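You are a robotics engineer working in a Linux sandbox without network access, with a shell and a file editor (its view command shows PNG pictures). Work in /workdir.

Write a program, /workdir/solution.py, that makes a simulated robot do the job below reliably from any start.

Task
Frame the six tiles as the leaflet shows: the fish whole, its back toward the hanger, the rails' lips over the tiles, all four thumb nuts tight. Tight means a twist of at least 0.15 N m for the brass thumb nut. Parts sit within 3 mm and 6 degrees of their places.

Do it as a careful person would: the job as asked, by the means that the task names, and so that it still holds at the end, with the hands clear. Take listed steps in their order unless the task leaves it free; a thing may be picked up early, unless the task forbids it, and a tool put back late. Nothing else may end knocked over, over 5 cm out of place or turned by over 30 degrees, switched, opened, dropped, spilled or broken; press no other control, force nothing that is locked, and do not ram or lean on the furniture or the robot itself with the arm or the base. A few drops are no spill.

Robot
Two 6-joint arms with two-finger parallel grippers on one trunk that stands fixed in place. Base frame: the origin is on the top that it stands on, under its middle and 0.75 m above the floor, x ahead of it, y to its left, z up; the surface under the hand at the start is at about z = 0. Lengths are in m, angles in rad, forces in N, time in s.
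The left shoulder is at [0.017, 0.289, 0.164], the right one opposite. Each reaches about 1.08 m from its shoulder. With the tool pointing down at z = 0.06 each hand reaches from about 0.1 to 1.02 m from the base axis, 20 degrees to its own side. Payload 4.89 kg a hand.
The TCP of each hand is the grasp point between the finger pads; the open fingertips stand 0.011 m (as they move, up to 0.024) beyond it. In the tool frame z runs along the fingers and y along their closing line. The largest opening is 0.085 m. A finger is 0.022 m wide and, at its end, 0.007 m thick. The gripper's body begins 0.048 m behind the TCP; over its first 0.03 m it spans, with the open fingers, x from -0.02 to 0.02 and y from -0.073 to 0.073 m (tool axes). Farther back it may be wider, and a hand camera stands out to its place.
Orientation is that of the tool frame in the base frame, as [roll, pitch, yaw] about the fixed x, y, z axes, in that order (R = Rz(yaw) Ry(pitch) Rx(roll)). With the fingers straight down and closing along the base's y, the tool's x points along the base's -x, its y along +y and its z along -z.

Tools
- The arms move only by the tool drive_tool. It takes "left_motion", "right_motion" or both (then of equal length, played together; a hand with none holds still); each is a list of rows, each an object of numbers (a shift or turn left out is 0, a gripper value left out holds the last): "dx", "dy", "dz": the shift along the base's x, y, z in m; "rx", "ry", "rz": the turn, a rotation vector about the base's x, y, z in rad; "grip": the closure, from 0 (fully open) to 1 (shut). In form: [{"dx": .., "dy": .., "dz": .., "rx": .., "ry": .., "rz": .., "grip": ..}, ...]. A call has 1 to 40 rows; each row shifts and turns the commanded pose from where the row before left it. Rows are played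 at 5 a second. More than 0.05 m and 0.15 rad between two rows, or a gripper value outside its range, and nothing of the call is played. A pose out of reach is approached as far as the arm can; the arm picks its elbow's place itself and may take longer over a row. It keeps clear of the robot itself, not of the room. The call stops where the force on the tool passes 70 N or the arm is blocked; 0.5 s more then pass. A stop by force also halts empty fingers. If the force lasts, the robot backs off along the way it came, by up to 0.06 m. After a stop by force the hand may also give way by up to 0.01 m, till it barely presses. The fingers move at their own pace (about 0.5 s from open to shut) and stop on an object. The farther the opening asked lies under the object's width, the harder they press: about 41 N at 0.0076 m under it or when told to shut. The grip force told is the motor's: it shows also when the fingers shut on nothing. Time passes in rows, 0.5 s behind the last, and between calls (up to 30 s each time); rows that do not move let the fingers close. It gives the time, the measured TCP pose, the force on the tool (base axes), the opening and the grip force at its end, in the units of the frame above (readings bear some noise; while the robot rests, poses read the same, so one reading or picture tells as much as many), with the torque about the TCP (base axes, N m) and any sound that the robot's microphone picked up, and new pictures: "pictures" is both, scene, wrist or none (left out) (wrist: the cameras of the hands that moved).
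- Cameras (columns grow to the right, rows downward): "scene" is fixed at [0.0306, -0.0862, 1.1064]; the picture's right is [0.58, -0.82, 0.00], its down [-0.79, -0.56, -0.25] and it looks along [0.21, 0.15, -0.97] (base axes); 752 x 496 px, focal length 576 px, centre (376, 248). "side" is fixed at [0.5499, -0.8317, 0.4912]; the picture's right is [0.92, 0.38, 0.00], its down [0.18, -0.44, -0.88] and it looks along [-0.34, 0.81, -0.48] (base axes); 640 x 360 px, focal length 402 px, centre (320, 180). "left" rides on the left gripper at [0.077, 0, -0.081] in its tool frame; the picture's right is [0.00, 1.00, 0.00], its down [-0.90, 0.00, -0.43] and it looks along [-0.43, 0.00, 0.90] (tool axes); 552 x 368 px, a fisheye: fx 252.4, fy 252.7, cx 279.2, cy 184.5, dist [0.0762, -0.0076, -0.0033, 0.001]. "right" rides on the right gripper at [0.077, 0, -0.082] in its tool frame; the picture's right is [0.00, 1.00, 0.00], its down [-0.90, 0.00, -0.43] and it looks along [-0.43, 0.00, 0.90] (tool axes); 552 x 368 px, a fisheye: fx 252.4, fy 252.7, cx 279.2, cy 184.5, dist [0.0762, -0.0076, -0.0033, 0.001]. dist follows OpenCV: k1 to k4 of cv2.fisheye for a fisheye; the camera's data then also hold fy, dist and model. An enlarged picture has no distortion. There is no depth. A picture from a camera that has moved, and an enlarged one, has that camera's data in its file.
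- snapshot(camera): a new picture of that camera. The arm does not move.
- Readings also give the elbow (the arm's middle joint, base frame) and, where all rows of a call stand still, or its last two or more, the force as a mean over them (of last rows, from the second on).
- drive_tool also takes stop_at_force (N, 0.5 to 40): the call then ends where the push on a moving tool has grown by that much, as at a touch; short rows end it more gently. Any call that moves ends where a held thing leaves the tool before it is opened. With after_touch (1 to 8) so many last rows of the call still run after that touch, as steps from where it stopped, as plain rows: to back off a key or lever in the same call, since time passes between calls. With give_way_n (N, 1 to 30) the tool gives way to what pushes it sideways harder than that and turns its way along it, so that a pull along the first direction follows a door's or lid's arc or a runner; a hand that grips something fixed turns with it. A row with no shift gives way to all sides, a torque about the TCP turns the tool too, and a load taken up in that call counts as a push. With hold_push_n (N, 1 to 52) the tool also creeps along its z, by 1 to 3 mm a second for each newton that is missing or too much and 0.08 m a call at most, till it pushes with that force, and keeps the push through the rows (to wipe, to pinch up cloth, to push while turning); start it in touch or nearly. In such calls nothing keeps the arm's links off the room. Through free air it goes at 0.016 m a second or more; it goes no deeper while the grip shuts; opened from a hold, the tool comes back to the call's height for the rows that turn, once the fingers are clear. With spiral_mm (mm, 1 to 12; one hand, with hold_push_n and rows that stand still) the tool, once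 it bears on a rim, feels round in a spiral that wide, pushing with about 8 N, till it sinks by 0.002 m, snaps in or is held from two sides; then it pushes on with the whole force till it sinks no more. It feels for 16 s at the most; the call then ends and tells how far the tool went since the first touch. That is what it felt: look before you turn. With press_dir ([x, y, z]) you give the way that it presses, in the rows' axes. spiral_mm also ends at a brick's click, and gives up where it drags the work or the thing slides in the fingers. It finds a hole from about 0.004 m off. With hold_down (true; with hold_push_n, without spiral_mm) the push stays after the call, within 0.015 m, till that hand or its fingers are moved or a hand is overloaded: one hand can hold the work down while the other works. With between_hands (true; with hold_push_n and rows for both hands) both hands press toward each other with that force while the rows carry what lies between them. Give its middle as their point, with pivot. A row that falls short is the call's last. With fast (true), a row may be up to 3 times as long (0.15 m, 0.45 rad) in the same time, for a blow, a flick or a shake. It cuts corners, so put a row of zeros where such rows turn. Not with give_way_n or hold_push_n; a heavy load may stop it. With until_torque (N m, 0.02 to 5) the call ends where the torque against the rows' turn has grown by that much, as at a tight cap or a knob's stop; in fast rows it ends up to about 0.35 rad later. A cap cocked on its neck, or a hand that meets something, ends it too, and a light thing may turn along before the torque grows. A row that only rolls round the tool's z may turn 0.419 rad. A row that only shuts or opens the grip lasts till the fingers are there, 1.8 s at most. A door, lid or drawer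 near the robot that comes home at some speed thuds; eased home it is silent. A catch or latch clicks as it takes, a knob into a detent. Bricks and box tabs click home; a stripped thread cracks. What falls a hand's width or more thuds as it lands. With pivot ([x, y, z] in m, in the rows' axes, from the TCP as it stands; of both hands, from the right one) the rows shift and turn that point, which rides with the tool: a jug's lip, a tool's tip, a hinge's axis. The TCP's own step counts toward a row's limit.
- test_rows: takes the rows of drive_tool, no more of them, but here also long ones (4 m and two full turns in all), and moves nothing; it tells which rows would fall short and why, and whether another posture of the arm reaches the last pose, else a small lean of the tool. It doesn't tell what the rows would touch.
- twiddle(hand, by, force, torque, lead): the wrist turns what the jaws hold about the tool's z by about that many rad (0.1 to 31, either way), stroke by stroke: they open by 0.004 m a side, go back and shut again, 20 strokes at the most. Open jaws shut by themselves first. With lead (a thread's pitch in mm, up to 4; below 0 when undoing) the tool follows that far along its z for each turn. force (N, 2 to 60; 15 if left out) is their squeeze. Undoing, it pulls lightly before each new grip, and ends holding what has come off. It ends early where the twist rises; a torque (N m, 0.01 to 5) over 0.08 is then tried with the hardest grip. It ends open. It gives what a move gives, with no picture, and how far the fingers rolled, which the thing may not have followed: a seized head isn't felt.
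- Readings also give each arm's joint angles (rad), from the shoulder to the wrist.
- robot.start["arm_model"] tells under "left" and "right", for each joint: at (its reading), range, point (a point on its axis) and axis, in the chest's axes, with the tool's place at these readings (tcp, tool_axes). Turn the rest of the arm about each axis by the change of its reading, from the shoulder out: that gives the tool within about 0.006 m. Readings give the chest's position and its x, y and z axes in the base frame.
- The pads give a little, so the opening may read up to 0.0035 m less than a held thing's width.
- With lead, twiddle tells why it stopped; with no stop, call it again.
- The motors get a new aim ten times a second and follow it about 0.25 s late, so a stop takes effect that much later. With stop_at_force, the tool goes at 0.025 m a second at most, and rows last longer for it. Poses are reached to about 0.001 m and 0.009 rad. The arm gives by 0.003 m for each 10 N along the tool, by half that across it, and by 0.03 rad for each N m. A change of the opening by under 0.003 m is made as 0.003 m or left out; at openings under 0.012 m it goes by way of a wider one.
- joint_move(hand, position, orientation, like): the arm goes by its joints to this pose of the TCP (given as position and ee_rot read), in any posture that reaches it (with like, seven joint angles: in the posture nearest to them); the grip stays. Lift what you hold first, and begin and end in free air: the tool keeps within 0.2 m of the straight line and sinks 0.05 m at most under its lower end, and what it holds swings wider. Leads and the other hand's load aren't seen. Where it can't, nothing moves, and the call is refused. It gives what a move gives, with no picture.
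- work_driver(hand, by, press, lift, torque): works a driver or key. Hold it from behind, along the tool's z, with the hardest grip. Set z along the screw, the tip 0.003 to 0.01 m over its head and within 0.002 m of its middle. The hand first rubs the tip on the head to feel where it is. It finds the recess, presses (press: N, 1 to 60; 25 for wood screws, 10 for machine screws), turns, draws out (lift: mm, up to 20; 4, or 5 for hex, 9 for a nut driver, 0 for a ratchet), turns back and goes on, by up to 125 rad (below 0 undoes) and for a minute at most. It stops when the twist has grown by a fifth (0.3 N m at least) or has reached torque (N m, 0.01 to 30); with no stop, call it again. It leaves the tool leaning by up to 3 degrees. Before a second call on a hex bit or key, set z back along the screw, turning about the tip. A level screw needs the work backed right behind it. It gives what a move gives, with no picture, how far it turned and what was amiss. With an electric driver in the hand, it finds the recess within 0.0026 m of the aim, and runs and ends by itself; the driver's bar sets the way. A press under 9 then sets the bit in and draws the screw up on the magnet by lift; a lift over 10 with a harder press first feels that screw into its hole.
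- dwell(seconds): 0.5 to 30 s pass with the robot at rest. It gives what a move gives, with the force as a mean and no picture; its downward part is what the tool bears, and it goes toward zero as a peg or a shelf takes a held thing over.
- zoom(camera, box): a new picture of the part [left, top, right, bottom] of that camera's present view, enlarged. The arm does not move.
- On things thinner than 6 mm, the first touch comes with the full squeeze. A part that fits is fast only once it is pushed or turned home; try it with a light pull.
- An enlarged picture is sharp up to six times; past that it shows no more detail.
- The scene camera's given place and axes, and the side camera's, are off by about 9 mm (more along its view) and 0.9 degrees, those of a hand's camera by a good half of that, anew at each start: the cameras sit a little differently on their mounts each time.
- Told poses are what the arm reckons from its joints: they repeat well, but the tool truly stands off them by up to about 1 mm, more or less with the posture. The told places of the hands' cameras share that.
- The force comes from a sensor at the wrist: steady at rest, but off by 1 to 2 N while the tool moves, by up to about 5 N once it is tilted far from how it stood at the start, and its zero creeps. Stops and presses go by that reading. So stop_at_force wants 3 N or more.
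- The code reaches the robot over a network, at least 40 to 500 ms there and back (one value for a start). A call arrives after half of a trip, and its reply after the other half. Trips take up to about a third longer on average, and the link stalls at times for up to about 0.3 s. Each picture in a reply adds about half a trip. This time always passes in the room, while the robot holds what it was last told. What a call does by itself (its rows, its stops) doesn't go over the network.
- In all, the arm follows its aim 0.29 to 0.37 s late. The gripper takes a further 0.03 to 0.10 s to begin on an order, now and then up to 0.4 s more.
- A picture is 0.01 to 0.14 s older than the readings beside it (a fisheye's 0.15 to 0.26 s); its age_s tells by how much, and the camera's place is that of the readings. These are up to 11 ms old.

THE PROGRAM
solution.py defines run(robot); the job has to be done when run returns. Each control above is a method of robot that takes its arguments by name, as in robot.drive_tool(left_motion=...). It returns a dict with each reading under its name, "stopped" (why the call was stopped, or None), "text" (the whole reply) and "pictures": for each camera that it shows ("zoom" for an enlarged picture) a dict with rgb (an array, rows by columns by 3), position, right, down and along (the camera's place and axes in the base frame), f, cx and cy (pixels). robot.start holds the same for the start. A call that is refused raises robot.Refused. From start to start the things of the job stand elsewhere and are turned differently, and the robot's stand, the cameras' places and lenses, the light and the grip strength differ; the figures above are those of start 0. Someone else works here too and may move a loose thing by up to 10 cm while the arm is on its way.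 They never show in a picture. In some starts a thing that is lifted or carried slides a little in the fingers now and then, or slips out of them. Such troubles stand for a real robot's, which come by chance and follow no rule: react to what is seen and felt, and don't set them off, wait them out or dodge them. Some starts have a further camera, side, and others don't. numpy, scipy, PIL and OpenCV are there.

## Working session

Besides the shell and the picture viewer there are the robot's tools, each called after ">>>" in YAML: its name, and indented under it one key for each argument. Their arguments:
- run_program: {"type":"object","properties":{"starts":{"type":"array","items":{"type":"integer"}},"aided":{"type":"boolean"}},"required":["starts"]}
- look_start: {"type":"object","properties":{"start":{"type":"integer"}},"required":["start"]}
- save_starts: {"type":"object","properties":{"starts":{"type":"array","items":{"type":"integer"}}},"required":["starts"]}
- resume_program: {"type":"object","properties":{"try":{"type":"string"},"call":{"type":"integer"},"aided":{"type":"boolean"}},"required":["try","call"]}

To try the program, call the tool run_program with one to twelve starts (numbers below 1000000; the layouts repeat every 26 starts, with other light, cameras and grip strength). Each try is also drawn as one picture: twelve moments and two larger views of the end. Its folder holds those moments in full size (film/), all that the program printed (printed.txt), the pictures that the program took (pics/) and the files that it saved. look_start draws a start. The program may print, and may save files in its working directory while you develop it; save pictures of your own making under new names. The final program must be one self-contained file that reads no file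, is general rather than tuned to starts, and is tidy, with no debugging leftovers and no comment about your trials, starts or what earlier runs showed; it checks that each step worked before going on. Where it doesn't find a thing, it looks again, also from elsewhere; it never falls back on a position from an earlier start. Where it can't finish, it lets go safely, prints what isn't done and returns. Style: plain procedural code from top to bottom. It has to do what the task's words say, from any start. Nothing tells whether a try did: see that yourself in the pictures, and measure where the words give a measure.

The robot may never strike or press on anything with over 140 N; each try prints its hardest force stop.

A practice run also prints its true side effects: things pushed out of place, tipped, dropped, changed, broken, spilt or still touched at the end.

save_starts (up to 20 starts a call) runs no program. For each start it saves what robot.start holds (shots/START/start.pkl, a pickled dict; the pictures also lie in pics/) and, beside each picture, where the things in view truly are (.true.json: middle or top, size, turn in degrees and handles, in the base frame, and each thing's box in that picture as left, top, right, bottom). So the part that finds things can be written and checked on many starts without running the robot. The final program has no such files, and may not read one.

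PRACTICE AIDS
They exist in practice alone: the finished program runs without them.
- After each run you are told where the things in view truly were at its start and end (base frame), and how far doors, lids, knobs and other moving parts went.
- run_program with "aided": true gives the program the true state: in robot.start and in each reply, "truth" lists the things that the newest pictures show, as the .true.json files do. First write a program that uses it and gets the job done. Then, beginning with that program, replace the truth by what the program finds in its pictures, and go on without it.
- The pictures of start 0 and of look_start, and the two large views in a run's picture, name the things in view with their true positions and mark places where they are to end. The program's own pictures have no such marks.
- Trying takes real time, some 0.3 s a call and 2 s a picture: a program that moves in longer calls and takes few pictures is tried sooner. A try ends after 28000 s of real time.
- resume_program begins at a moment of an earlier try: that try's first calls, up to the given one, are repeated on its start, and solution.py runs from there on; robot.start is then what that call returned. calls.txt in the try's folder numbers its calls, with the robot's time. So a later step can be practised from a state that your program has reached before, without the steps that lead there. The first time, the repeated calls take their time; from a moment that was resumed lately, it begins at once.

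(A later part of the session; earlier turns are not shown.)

```bash
cd /workdir; cat src/50_plan.py src/55_calibrate.py src/60_survey.py src/70_choose.py
```

```text
# ---------------------------------------------------------------- keeping clear
# Arms, pole and loads are stood in for by balls: rows of (x, y, z, radius). A load is a shape and its pose in the hand.

def other(hand):
    return HANDS[1 - HANDS.index(hand)]


def chain(a, b, radius, count):
    """Balls along the line from a to b, which may hold many lines."""
    centres = a[..., None, :] + np.linspace(0, 1, count)[:, None] * (b - a)[..., None, :]
    return np.concatenate([centres, np.full((*centres.shape[:-1], 1), radius)], axis=-1)


def up_the_hand(yaw, lean, roll):
    level = np.exp(1j * yaw) * (np.sin(lean) * np.cos(roll) - 1j * np.sin(roll))
    return np.stack([level.real, level.imag, np.cos(lean) * np.cos(roll)], axis=-1)


def polar_of(hand, spots):
    """Spots as (the arm's heading, the wrist's distance from the arm's base, its height, its winding, lean, roll)."""
    yaw, lean, roll = np.moveaxis(spots[..., 3:], -1, 0)
    wrist = spots[..., :3] + HAND_LENGTH * up_the_hand(yaw, lean, roll)
    offset = wrist[..., :2] - ARM_BASE[hand]
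    distance = np.maximum(np.linalg.norm(offset, axis=-1), WRIST_ASIDE + MM)
    heading = wrapped(np.arctan2(offset[..., 1], offset[..., 0]) - INWARD[hand] * np.arcsin(WRIST_ASIDE / distance))
    return np.stack([heading, distance, wrist[..., 2], yaw - heading, lean, roll], axis=-1)


def spots_from_polar(hand, polar):
    heading, distance, z, winding, lean, roll = np.moveaxis(np.asarray(polar, float), -1, 0)
    bearing = heading + INWARD[hand] * np.arcsin(WRIST_ASIDE / distance)
    x, y = ARM_BASE[hand]
    wrist = np.stack([x + distance * np.cos(bearing), y + distance * np.sin(bearing), z], axis=-1)
    tcp = wrist - HAND_LENGTH * up_the_hand(winding + heading, lean, roll)
    return np.concatenate([tcp, np.stack([winding + heading, lean, roll], axis=-1)], axis=-1)


def arm_balls(hand, spots):
    """For each spot the balls of the arm's trunk end (base to elbow) and wrist end, and whether all are in reach."""
    heading, distance, z, winding, lean, roll = polar_of(hand, spots).T
    ahead = np.stack([np.cos(heading), np.sin(heading), 0 * z], axis=1)
    aside = INWARD[hand] * np.stack([-np.sin(heading), np.cos(heading), 0 * z], axis=1)
    up = np.array([0, 0, 1.0])
    tip = np.arctan2(*up_the_hand(winding, lean, roll).T[::2])
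    link = np.cos(tip)[:, None] * ahead - np.sin(tip)[:, None] * up
    out, rise = np.sqrt(distance ** 2 - WRIST_ASIDE ** 2) - 0.1 * np.cos(tip), z + 0.1 * np.sin(tip) - 0.164
    span = np.hypot(out, rise)
    slope = np.arctan2(out, rise) - np.arccos(np.clip((0.425 ** 2 + span ** 2 - 0.392 ** 2) / (0.85 * span), -1, 1))
    hub = np.array([*ARM_BASE[hand], 0.164]) + 0 * ahead
    elbow = hub + 0.425 * (np.sin(slope)[:, None] * ahead + np.cos(slope)[:, None] * up)
    wrist = hub + out[:, None] * ahead + rise[:, None] * up
    trunk_end = [chain(hub - 0.15 * up, hub - 0.13 * up, 0.074, 2), chain(hub - 0.09 * up, hub + 0.015 * up, 0.062, 4),
                 chain(hub + 0.05 * aside, hub + 0.165 * aside, 0.065, 4),
                 chain(hub + 0.138 * aside, elbow + 0.138 * aside, 0.055, 11),
                 chain(elbow + 0.01 * aside, elbow + 0.15 * aside, 0.06, 4)]
    wrist_end = [chain(elbow + 0.007 * aside, wrist + 0.007 * aside, 0.043, 12),
                 chain(wrist - 0.015 * aside, wrist + WRIST_ASIDE * aside, 0.043, 5),
                 chain(wrist + WRIST_ASIDE * aside - 0.025 * link, wrist + WRIST_ASIDE * aside + 0.1 * link, 0.043, 5)]
    reached = (abs(heading) < 2.9) & (abs(winding) < WRIST_RANGE) & (span > 0.16) & (span < 0.795) & (distance > 0.22)
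    return np.concatenate(trunk_end, axis=1), np.concatenate(wrist_end, axis=1), bool(reached.all())


def hand_balls(spots, gap, load=None):
    """For each spot the balls of the gripper, its camera and the load."""
    half, tip = gap / MM / 2, -fingertip_drop(gap) / MM
    balls = [(0, 0, z, 42) for z in (90, 120, 150, 180, 210, 240, 270)]
    balls += [(-80, 0, 97, 22), (-84, 0, 117, 22), (-55, 0, 120, 14), (49, 0, 85, 19), (49, 0, 115, 19)]
    for side in (-1, 1):
        balls += [(x, side * (half + 3.5), tip + 3.5, 3.5) for x in (-8, 0, 8)]
        balls += [(x, side * (half + 5), tip + 12, 5.5) for x in (-6, 6)]
        balls += [(x, side * (half + 8), tip + 23, 8.5) for x in (-4, 4)]
        balls += [(0, side * (half + 9), tip + 36, 14), (0, side * (half * 0.8 + 22), 32, 18),
                  (0, side * (half * 0.3 + 42), 60, 21)]
    balls = np.array(balls, float) * MM
    if load is not None:
        (left, front, _), (right, back, top) = load[0]["outline"]
        radius, middle = 1.2 * top / 2 + 2 * MM, top / 2
        lines = [chain(np.array([left + middle, y, middle]), np.array([right - middle, y, middle]), radius,
                       1 + int((right - left) / 0.022)) for y in (front + middle, back - middle)]
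        balls = np.vstack([balls] + [np.c_[moved(load[1], line[:, :3]), line[:, 3]] for line in lines])
    centres = spots[:, None, :3] + balls[:, :3] @ Rotation.from_euler("ZYX", spots[:, 3:]).inv().as_matrix()
    return np.concatenate([centres, np.broadcast_to(balls[:, 3:], (*centres.shape[:2], 1))], axis=-1)


@cache
def whole_arm(hand, *spot):
    spots = np.array([spot])
    return np.concatenate([*arm_balls(hand, spots)[:2], hand_balls(spots, FULL_GAP)], axis=1)[0]


def between(balls, others):
    """The least gap between two sets of balls."""
    balls = balls.reshape(-1, 4)
    return float((cdist(balls[:, :3], others[:, :3]) - balls[:, 3:] - others[:, 3]).min())


def from_other_arm(hand, balls, idle):
    """The gap to the other arm at its idle spot, or else parked where it leaves most room; ample gaps count alike."""
    gap = -1.0
    for spot in parking_spots(other(hand)) if idle is None else [idle]:
        gap = max(gap, between(balls, whole_arm(other(hand), *spot)) - ARMS_APART)
        if gap > AMPLE:
            return AMPLE
    return gap


def from_things(balls, things):
    """The least gap between balls and things, given as (pose, shape) pairs."""
    balls = balls.reshape(-1, 4)
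    return min([1.0] + [float((from_box(moved(inv(pose), balls[:, :3]), box) - balls[:, 3]).min())
                        for pose, shape in things for box in shape["bulk"]])


def from_leaflet(balls):
    """The least gap to the leaflet's stand, a wedge under the sloping sheet, and to the wall behind it."""
    if cell["leaflet"] is None:
        return 1.0
    balls = balls.reshape(-1, 4)
    x, y, z = moved(inv(cell["leaflet"]), balls[:, :3]).T
    width, depth, height = LEAFLET
    beyond = np.stack([np.abs(x) - width / 2, (z * depth - y * height) / np.hypot(depth, height)])
    beyond[1] = np.maximum(beyond[1], z - height)
    wedge = np.linalg.norm(np.maximum(beyond, 0), axis=0) + np.minimum(beyond.max(axis=0), 0)
    wall = cell["leaflet"][0, 3] + WALL_BEHIND_LEAFLET - balls[:, 0]
    return float((np.minimum(wedge, wall) - balls[:, 3]).min())


def from_outskirts(balls):
    """The least gap to the space just over the bench, and over its far corners and ends, where other things stand."""
    return float(min((from_box(balls[..., :3], box) - balls[..., 3]).min() for box in OUTSKIRTS))


def clearance(hand, spots, gap, load=None, idle=None, travelling=False):
    """How far the arm keeps from the room, itself and the other arm; below 0 if it can't."""
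    spots = np.atleast_2d(spots)
    trunk_end, wrist_end, reached = arm_balls(hand, spots)
    if not reached:
        return -1.0
    gripper = hand_balls(spots, gap, load)
    arm = np.concatenate([trunk_end, wrist_end, gripper], axis=1)
    own = np.linalg.norm(gripper[:, :, None, :3] - trunk_end[:, None, :, :3], axis=-1)
    return float(min((own - gripper[:, :, None, 3] - trunk_end[:, None, :, 3]).min(), between(arm, POLE),
                     from_leaflet(arm), from_outskirts(wrist_end), from_outskirts(gripper) + 0.015 if travelling else 1.0,
                     from_other_arm(hand, arm, idle)))


def aloft(spot, gap, load=None):
    """The spot drawn back to the lowest height at which the hand may travel there."""
    for z in TRAVEL_HEIGHTS:
        raised = at_height(spot, max(z, spot[2]))
        if from_outskirts(hand_balls(raised[None], gap, load)) > 0:
            break
    return raised


def leg(hand, start, end, swung):
    """Closely spaced spots from start to end, in a straight line or swung round the arm's base."""
    a, b = (polar_of(hand, start), polar_of(hand, end)) if swung else (start, end)
    length = np.linalg.norm((b - a)[:3] * ([max(a[1], b[1]), 1, 1] if swung else 1))
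    count = int(np.ceil(max(length / 0.04, np.abs(end - start)[3:].sum() / 0.125, 1)))
    line = a + np.linspace(0, 1, count + 1)[1:, None] * (b - a)
    return spots_from_polar(hand, line) if swung else line


def find_path(hand, start, goal, gap, load=None, idle=None):
    """Spots that lead from start to goal with room to spare, or None. A cramped start is left the roomiest way."""
    def room(spots):
        return clearance(hand, spots, gap, load, idle, travelling=True)

    if room(goal) < 0:
        return None
    generator = np.random.default_rng(0)
    routes = [[goal]] + [[via, goal] for via in parking_spots(hand)[:3] if load is None]
    routes += [[np.array([*goal[:2], start[2], *goal[3:]]), goal], [np.array([*start[:2], goal[2], *start[3:]]), goal]]
    for _ in range(120):
        vias = []
        for share in np.sort(generator.uniform(-0.2, 1.2, generator.integers(1, 3))):
            via = start + np.clip(share + [0, 0, 0, *generator.normal(0, 0.5, 3)], 0, 1) * (goal - start)
            via[:2] += generator.normal(0, 0.1, 2)
            via[2] = generator.choice([via[2], via[2] + 0.04, max(start[2], goal[2]), via[2] + 0.12 * (load is None)])
            vias.append(via)
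        routes.append(vias + [goal])
    routes.sort(key=lambda route: np.linalg.norm(np.diff([start, *route], axis=0) * SPOT_SCALE * [1, 1, 2, 1, 1, 1], axis=1).sum())
    least = min(room(start), room(goal))
    for need in (min(0.02, least - 0.002), min(0.006, least - 0.003)):
        for route, swung in product(routes, (False, True)):
            path = np.vstack([leg(hand, a, b, swung) for a, b in zip([start, *route], route)])
            if path[:, 2].min() < min(start[2], goal[2]) - 0.003:
                continue
            if room(path[::-4]) >= need and room(path) >= need and room(path[min(2, len(path) - 1):]) >= 0:
                return path
    return None


def path_to(hand, goal, gap, load, idle):
    """A clear path from where the hand is, which first lifts it to the travel height, or None."""
    widest = max(gap, gap_of(hand))
    lifted = aloft(spot_of(hand), widest, load)
    path = find_path(hand, lifted, goal, widest, load, idle)
    return None if path is None else [lifted, *path]


def follow(hand, path, **options):
    """Takes the hand along a path, and tells whether it got to the end."""
    if path is None or move(hand, *path, **options):
        return False
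    if 0.003 < np.abs((spot_of(hand) - path[-1]) * SPOT_SCALE).max() < 0.04:
        move(hand, path[-1])
    return bool(np.abs((spot_of(hand) - path[-1]) * SPOT_SCALE).max() < 0.004)


@cache
def parking_spots(hand):
    """Spots where an idle arm may wait, turned outward by these angles, the handiest first."""
    return [spots_from_polar(hand, [-INWARD[hand] * np.radians(angle), distance, PARKING_HEIGHT + HAND_LENGTH, 0, 0, 0])
            for angle, distance in ((65, 0.36), (100, 0.36), (30, 0.33), (130, 0.33), (160, 0.3), (-30, 0.3))]


def park(hand, spot):
    if np.allclose(spot_of(hand), spot, atol=0.01):
        return True
    return follow(hand, path_to(hand, spot, 0, None, spot_of(other(hand))))


def idle_places(hand, spots, gap, load=None):
    """Where the other arm may wait while this one is at these spots: its present spot first, if that will do."""
    places = [spot_of(other(hand))] + parking_spots(other(hand))
    rooms = [clearance(hand, spots, gap, load, place) for place in places]
    return [places[number] for number in np.argsort(-np.round(rooms, 3), kind="stable") if rooms[number] > 0.001]


def travel(hand, goal, gap, load=None, later=()):
    """Takes the hand to the goal, and tells whether it got there. An empty hand takes on the gap on its way.

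    The other arm is first moved to where it leaves room, for the spots that come later as well if it can.
    """
    places = idle_places(hand, np.array([goal, *later]), gap, load) or idle_places(hand, goal[None], gap, load)
    for place in places[:3]:
        path = path_to(hand, goal, gap, load, place)
        if path is None:
            continue
        if park(other(hand), place):
            return follow(hand, path, pace=CARRYING_PACE) if load else follow(hand, path, gap=gap)
        if load is None and park(hand, parking_spots(hand)[0]) and park(other(hand), place):
            return follow(hand, path_to(hand, goal, gap, None, place), gap=gap)
    return False


def windings(hand, pose):
    """The spots for this pose of the hand, one for each way the wrist can be wound."""
    spots = [spot_for(pose, yaw_of(pose) + turns * 2 * np.pi) for turns in (-1, 0, 1)]
    return [spot for spot in spots if abs(polar_of(hand, spot)[3]) < WRIST_RANGE]

# ---------------------------------------------------------------- getting bearings

def board_points(margin):
    return outline_corners(SHAPES["board"], cell["board"], margin)


def area_round(pose, reach):
    return pose[:2, 3] + [[-reach], [reach]]


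def scene_views():
    """The scene camera's views with the arms parked in one way after another, as each way hides other things."""
    for number in (2, 1, 0, 3, 4):
        for hand in HANDS + HANDS[:1]:
            park(hand, parking_spots(hand)[number])
        yield look("scene")


def overview():
    """The board and the leaflet as the scene camera sees them; None for one that it doesn't find."""
    board = leaflet = None
    for view in scene_views():
        board = find_board(view, BENCH, 0.65) if board is None else board
        leaflet = find_leaflet(view) if leaflet is None else leaflet
        if board is not None and leaflet is not None:
            return levelled(fit_flat(view, "board", board)[0], 0), leaflet
    return board, leaflet


def viewing_spot(hand, place, number):
    """One of nine spots over a place, high and low and all round, if it leaves the arm ample room."""
    over = spot_at(*place[:2, 3], (0.19, 0.11)[number % 2])
    over[3] = polar_of(hand, over)[0] + np.radians(37.5) * (number - 4)
    side = (0.055, 0.055, -0.055, -0.055)[number % 4]
    offsets = [(-0.03, side), (0.02, side), (-0.03, -side), (0.02, -side), (0, 0), (0.05, 0)]
    spots = [spot_at(*moved(pose_of(over), [x, y, 0]), over[3]) for x, y in offsets]
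    return next((spot for spot in spots if clearance(hand, spot, FULL_GAP, travelling=True) > 0.02), None)


def sight_board(view):
    """The board's pose in the frame of a camera that is not yet calibrated, or None."""
< truncated lines 296-461 >
...    worked = measure()
            move(hand, start)
    return worked


def search(found, near=None):
    """Looks over the bench, from one place after another, until found() says so. Tells whether it did."""
    for views in (hand_views(near), scene_views()):
        for view in views:
            take_stock(view)
            if found():
                return True
    return False


def kit_complete():
    return all(sum(part["kind"] == kind for part in cell["parts"]) >= count for kind, count in KIT.items())

# ---------------------------------------------------------------- choosing hand and grip
# A slot is a dict of name, kind, colour and pose, the last in the board's frame. It is filled once its part lies there,
# at some offset; done once that is trued up or tight; and idle if a nut was turned on it without taking the thread.

def slot_of(name, kind, pose, colour=None):
    return {"name": name, "kind": kind, "colour": colour, "pose": pose, "offset": np.eye(4),
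            "filled": False, "done": False, "idle": False}


def leaflet_steps():
    """The slots in the leaflet's order, in groups whose order within is free."""
    tiles = [[slot_of(f"{colour} tile", "tile", pose_at(column * TILE_PITCH, row * TILE_PITCH / 2, BOARD_TOP), colour)]
             for colour, (column, row) in TILE_PLACES.items()]
    x, y = STUDS[0]
    short = [slot_of(f"short rail at the {end}", "short rail", pose_at(side * x, 0, BOARD_TOP, side * np.pi / 2))
             for side, end in ((1, "tail"), (-1, "head"))]
    long = [slot_of(f"long rail at the {edge}", "long rail", pose_at(0, side * y, BOARD_TOP, (side > 0) * np.pi))
            for side, edge in ((1, "back"), (-1, "belly"))]
    nuts = [slot_of(f"thumb nut {number + 1}", "nut", pose_at(*stud, FRAME_TOP)) for number, stud in enumerate(STUDS)]
    return tiles + [short, long, nuts]


def fitted(but=None):
    """The parts that sit on the board, as (pose, shape) pairs."""
    return [(cell["board"] @ slot["pose"], SHAPES[slot["kind"]])
            for step in cell["steps"] for slot in step if slot["filled"] and slot is not but]


def assembly():
    """The board and the parts that sit on it as one shape."""
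    whole = dict(SHAPES["board"])
    for pose, shape in fitted():
        pose = inv(cell["board"]) @ pose
        whole["lines"] = whole["lines"] + [moved(pose, line) for line in shape["lines"]]
        whole["boxes"] = whole["boxes"] + [np.sort(moved(pose, box), axis=0) for box in shape["boxes"]]
        whole["rings"] = whole["rings"] + [(*moved(pose, ring[:3]), *ring[3:]) for ring in shape["rings"]]
        whole["posts"] = whole["posts"] + [post + [*pose[:2, 3], 0, pose[2, 3], pose[2, 3]] for post in shape["posts"]]
    return whole


def things(but=None):
    loose = [(part["pose"], SHAPES[part["kind"]]) for part in cell["parts"] if part is not but]
    return loose + [(cell["board"], SHAPES["board"])] + fitted(but)


def grip_width(kind, grip):
    """The width between the fingers: the part's thickness if they close on its top and bottom."""
    return SHAPES[kind]["outline"][1, 2] if abs(grip[2, 1]) > 0.7 else GRIPS[kind][1]


def open_gap(kind, grip):
    return grip_width(kind, grip) + GRIP_PLAY


def grips(kind):
    """The hand's upright poses on a part of this kind, with which it can be put in its slot."""
    side, width, tip, turns = GRIPS[kind]
    return [pose_at(0, side, tip + fingertip_drop(width), 2 * np.pi * turn / turns) for turn in range(turns)]


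def to_surface(kind, direction):
    """How far it is from a part's middle to the surface of its outline, in a direction given in its own axes."""
    return (np.ptp(SHAPES[kind]["outline"], axis=0) / 2 / np.maximum(np.abs(direction), 1e-3)).min()


def leaning_grips(part):
    """The hand's poses on a part however it lies, at all leans, each with the pads' lower corners as deep as they go."""
    kind, pose, others, found = part["kind"], part["pose"], things(but=part), []
    closings = [grip[:3, 1] for grip in grips(kind)] + [(0, 0, 1), (0, 0, -1)]
    for (x, y, z), lean, slide in product(closings @ pose[:3, :3].T, LEANS, RAIL_SLIDES if "rail" in kind else [0]):
        middle = moved(pose @ middle_of(kind), [slide, -GRIPS[kind][0] * (pose[2, 2] < -0.7), 0])
        hand = pose_of(spot_at(*middle, np.arctan2(-x, y), 0, np.arcsin(np.clip(z, -1, 1))))
        width, top = grip_width(kind, inv(pose) @ hand), to_surface(kind, hand[:3, 2] @ pose[:3, :3])
        tip = pose_of(spot_at(lean=lean)) @ pose_at(-7 * MM * np.clip(2 * lean, -1, 1), 0, fingertip_drop(width))
        for rise in np.arange(-2 * MM if "rail" in kind else -5 * MM, min(top, 0.024) - 2.5 * MM, MM) if abs(z) < STEEPEST_GRIP else ():
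            deep = hand @ pose_at(z=rise) @ tip
            balls = hand_balls(spot_for(deep, 0)[None], width + GRIP_PLAY / 2)[0]
            if min((balls[:, 2] - balls[:, 3]).min(), from_things(balls, others), from_leaflet(balls)) > 2 * MM:
                found.append(inv(pose) @ deep)
                break
    return found


def ease(hand, kind, grip, spots, others):
    """How roomy it is to come down to these spots and grip or let go there: 1 if amply, below 0 if not at all.

    It counts for less each time that the hand has failed there.
    """
    gap, load = open_gap(kind, grip), (SHAPES[kind], inv(grip))
    way = np.vstack([np.linspace(spot, aloft(spot, gap, load), 3) for spot in spots])
    arm = clearance(hand, way, gap, load)
    if arm <= 0:
        return -1.0
    gripper = hand_balls(way, gap)
    over_bench = (gripper[..., 2] - gripper[..., 3])[gripper[..., 3] > 0.01].min()
    failures = sum(failed == hand and np.abs((spot - spots[0]) * SPOT_SCALE).max() < 0.03 for failed, spot in cell["failures"])
    return min(1.0, arm / 0.015, from_things(gripper, others) / (5 * MM), over_bench / 0.012) * 0.5 ** failures


def picks(part, ways):
    """The ways to take a part with one of these grips: (ease, hand, the grip's number, the grip, the spot)."""
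    found = [(ease(hand, part["kind"], grip, [spot], things(but=part)), hand, number, grip, spot)
             for hand in cell["hands"] for number, grip in enumerate(ways) for spot in windings(hand, part["pose"] @ grip)]
    return [pick for pick in found if pick[0] > 0]


def stand_off(slot, grip):
    """Where a tile is set down, in its slot's frame: off the ribs, and off a neighbour that is in a finger's way."""
    if slot["kind"] != "tile":
        return np.eye(4)
    column, row = TILE_PLACES[slot["colour"]]
    laid = {TILE_PLACES[s["colour"]] for step in cell["steps"] for s in step if s["filled"] and s["kind"] == "tile"}
    across = int(abs(grip[1, 1]) > 0.5)
    out = np.array([column, row]) * OFF_THE_RIBS
    if laid & ({(column, -row)} if across else {(column - 1, row), (column + 1, row)}):
        out[across] *= STAND_OFF / OFF_THE_RIBS
        return pose_at(*out) if out[across] else None
    return pose_at(*out)


def puts(slot):
    """The ways to fill a slot: (ease, hand, the grip's number, the spot, the stroke a nut can be turned by, cost)."""
    found, kind = [], slot["kind"]
    for hand, (number, grip) in product(cell["hands"], enumerate(grips(kind))):
        offset = stand_off(slot, grip)
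        for spot in [] if offset is None else windings(hand, cell["board"] @ slot["pose"] @ offset @ grip):
            for stroke in STROKES if kind == "nut" else [0.0]:
                sweep = np.linspace(spot, spot - spot_at(yaw=stroke), 1 + int(stroke / 0.3))
                cost = 0.5 * np.linalg.norm(offset[:2, 3]) / STAND_OFF - 0.3 * stroke
                found.append((ease(hand, kind, grip, sweep, []), hand, number, spot, stroke, cost))
                if found[-1][0] >= 1:
                    break
    return [put for put in found if put[0] > 0]


def plans(parts, ways_in):
    """The ways to bring one of the parts straight to a slot, given as pairs of a slot and a put; best first."""
    found = []
    for part in filter(lies_flat, parts):
        for pick_ease, hand, number, grip, pick in picks(part, grips(part["kind"])):
            for slot, (put_ease, put_hand, put_number, put, stroke, cost) in ways_in:
                if hand != put_hand or (number != put_number and slot["kind"] != "nut"):
                    continue
                effort = np.abs((put - pick) * SPOT_SCALE).sum() + np.abs((spot_of(hand) - pick) * SPOT_SCALE).sum()
                cost += 0.3 * effort + 4 * max(0, np.linalg.norm(pick[:2] - ARM_BASE[hand]) - 0.7)
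                found.append({"part": part, "slot": slot, "hand": hand, "grip": grip, "pick": pick, "put": put,
                              "stroke": stroke, "ease": min(pick_ease, put_ease), "cost": cost})
    return sorted(found, key=lambda plan: plan["cost"] - 4 * plan["ease"])


def free_places(part):
    """Poses on the bench with ample room all round for this part, the nearest first."""
    places = [pose_at(x, y, 0, yaw_of(part["pose"]) + turn) for x in np.arange(0.14, 0.43, 0.03)
              for y in np.arange(-0.33, 0.34, 0.03) for turn in np.radians([0, 45, -45, 90, -90])]
    places.sort(key=lambda pose: apart(pose, part["pose"]) + 0.04 * abs(yaw_of(inv(pose) @ part["pose"])))
    for pose in places:
        balls = footprint(part["kind"], pose, 0.03)
        if from_things(balls, things(but=part)) > 0 and from_leaflet(balls) > 0.015:
            yield pose


def laying(kind, grip):
    """The hand's pose over a place for laying a part down as nearly upright as it can without letting it fall far.

    Also gives a cost for the tilt that is left, the fall and the hand's own tilt.
    """
    spots = np.array([spot_at(lean=lean, roll=roll) for lean, roll in LAYING_TILTS])
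    ups = Rotation.from_euler("ZYX", spots[:, 3:]).as_matrix()[:, 2]
    corners, balls = outline_corners(SHAPES[kind], inv(grip)), hand_balls(spots, open_gap(kind, grip))
    heights = np.maximum(-(ups @ corners.T).min(axis=1), (1.4 * balls[..., 3] - balls[..., 2]).max(axis=1))
    costs = np.arccos(np.clip(ups @ grip[2, :3], -1, 1)) + 25 * (heights + ups @ corners.mean(axis=0))
    costs += 0.15 * np.abs(spots[:, 4:]).sum(axis=1)
    hand = pose_at(z=heights[costs.argmin()]) @ pose_of(spots[costs.argmin()])
    return inv(levelled(hand @ inv(grip), 0)) @ hand, costs.min()


def weakness(kind, grip):
    """A cost for a grip's being off the part's middle and shallow."""
    tip = moved(inv(middle_of(kind)) @ grip, [0, 0, -fingertip_drop(grip_width(kind, grip))])
    return 5 * abs(tip[0]) + 30 * max(0, tip @ grip[:3, 2])


def laying_spot(hand, part, grip, places, yaw):
    """The roomiest spot for a hand, now wound to this yaw, to lay the part at one of the places; or None."""
    over = laying(part["kind"], grip)[0]
    spots = [spot for pose in places for spot in windings(hand, pose @ over)]
    eases = np.array([ease(hand, part["kind"], grip, [spot], things(but=part)) for spot in spots])
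    return spots[np.argmax(eases - [0.01 * abs(spot[3] - yaw) for spot in spots])] if (eases > 0.3).any() else None


def padded(balls):
    return balls.reshape(-1, 4) * [1, 1, 1, 1.25]


def gripper_at(kind, grip):
    """The balls of the open gripper at a grip, in the part's frame."""
    balls = hand_balls(np.zeros((1, 6)), open_gap(kind, grip))[0]
    return np.c_[moved(grip, balls[:, :3]), balls[:, 3]]


def meeting(kind, grip_of):
    """The spots at which both hands, standing in a V, can have their grips on a part; not over the board if there is room."""
    left, right = (grip_of[hand][:3, 2] for hand in HANDS)
    turn = Rotation.align_vectors([(0, 0, 1), (0, 1, 0)], [left + right, left - right])[0]
    pose = small_move([0, 0, 0, *turn.as_rotvec()]) @ inv(middle_of(kind))
    height = TRAVEL_HEIGHTS[0] - outline_corners(SHAPES[kind], pose)[:, 2].min()
    for x, y in sorted(MEETING_PLACES, key=lambda place: -min(apart(pose_at(*place), cell["board"]), 0.18)):
        for pair in product(*(windings(hand, pose_at(x, y, height) @ pose @ grip_of[hand]) for hand in HANDS)):
            spots = dict(zip(HANDS, pair))
            rooms = [clearance(hand, spots[hand], open_gap(kind, grip_of[hand]), (SHAPES[kind], inv(grip_of[hand])),
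                               drawn_back(spots[other(hand)], MEETING_RUN_UP)) for hand in HANDS]
            links = [np.concatenate(arm_balls(hand, spots[hand][None])[:2], axis=1)[0] for hand in HANDS]
            if min(rooms) > 0.008 and min(between(links[n], whole_arm(HANDS[1 - n], *pair[1 - n])) for n in (0, 1)) > ARMS_APART:
                return spots
    return None


def handovers(ways_out, places):
    """The ways to turn a part over by passing it to the other hand, which takes it from its top; best first."""
    part, kind = ways_out[0]["part"], ways_out[0]["part"]["kind"]
    seconds = [(grip, weakness(kind, grip), padded(gripper_at(kind, grip))) for grip in leaning_grips(dict(part, pose=pose_at(x=-9)))]
    pairs = []
    for plan in ways_out:
        giver = padded(gripper_at(kind, plan["grip"]))
        for second, cost, taker in seconds:
            opening = np.arccos(np.clip(second[:3, 2] @ plan["grip"][:3, 2], -1, 1))
            if 1 < opening < WIDEST_MEETING and between(giver, taker) > 3 * MM:
                pairs.append(dict(plan, second=second, cost=plan["cost"] + 3 * cost + opening))
    for plan in sorted(pairs, key=lambda plan: plan["cost"])[:40]:
        taker = other(plan["hand"])
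        spots = meeting(kind, {plan["hand"]: plan["grip"], taker: plan["second"]})
        put = spots and laying_spot(taker, part, plan["second"], places, spots[taker][3])
        if put is not None:
            yield dict(plan, meeting=spots, put=put)


def detours(parts, ways_in):
    """The ways to move a part that lies awkwardly to a free place, from which it can be taken upright; best first."""
    enough, found = 0.95 * max(put[0] for _, put in ways_in), []
    for part in parts:
        kind = part["kind"]
        ways_out = [{"part": part, "slot": None, "meeting": None, "hand": hand, "grip": grip, "pick": pick, "ease": pick_ease,
                     "cost": 3 * weakness(kind, grip) + 0.5 * np.abs(pick[4:]).sum() - 1.5 * pick_ease}
                    for pick_ease, hand, _, grip, pick in picks(part, leaning_grips(part))]
        places = list(islice((pose for pose in islice(free_places(part), 200 if ways_out else 0)
                              if any(plan["ease"] >= enough for plan in plans([dict(part, pose=pose)], ways_in))), 16))
        alone = [dict(plan, cost=plan["cost"] + 3 * laying(kind, plan["grip"])[1]) for plan in ways_out if places]
        for plan in sorted(alone, key=lambda plan: plan["cost"])[:12]:
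            found.append(dict(plan, put=laying_spot(plan["hand"], part, plan["grip"], places, plan["pick"][3])))
        if places and len(cell["hands"]) == 2 and part["pose"][2, 2] < -0.5:
            found += islice(handovers(ways_out, places), 3)
    return sorted((plan for plan in found if plan["put"] is not None), key=lambda plan: plan["cost"])
```

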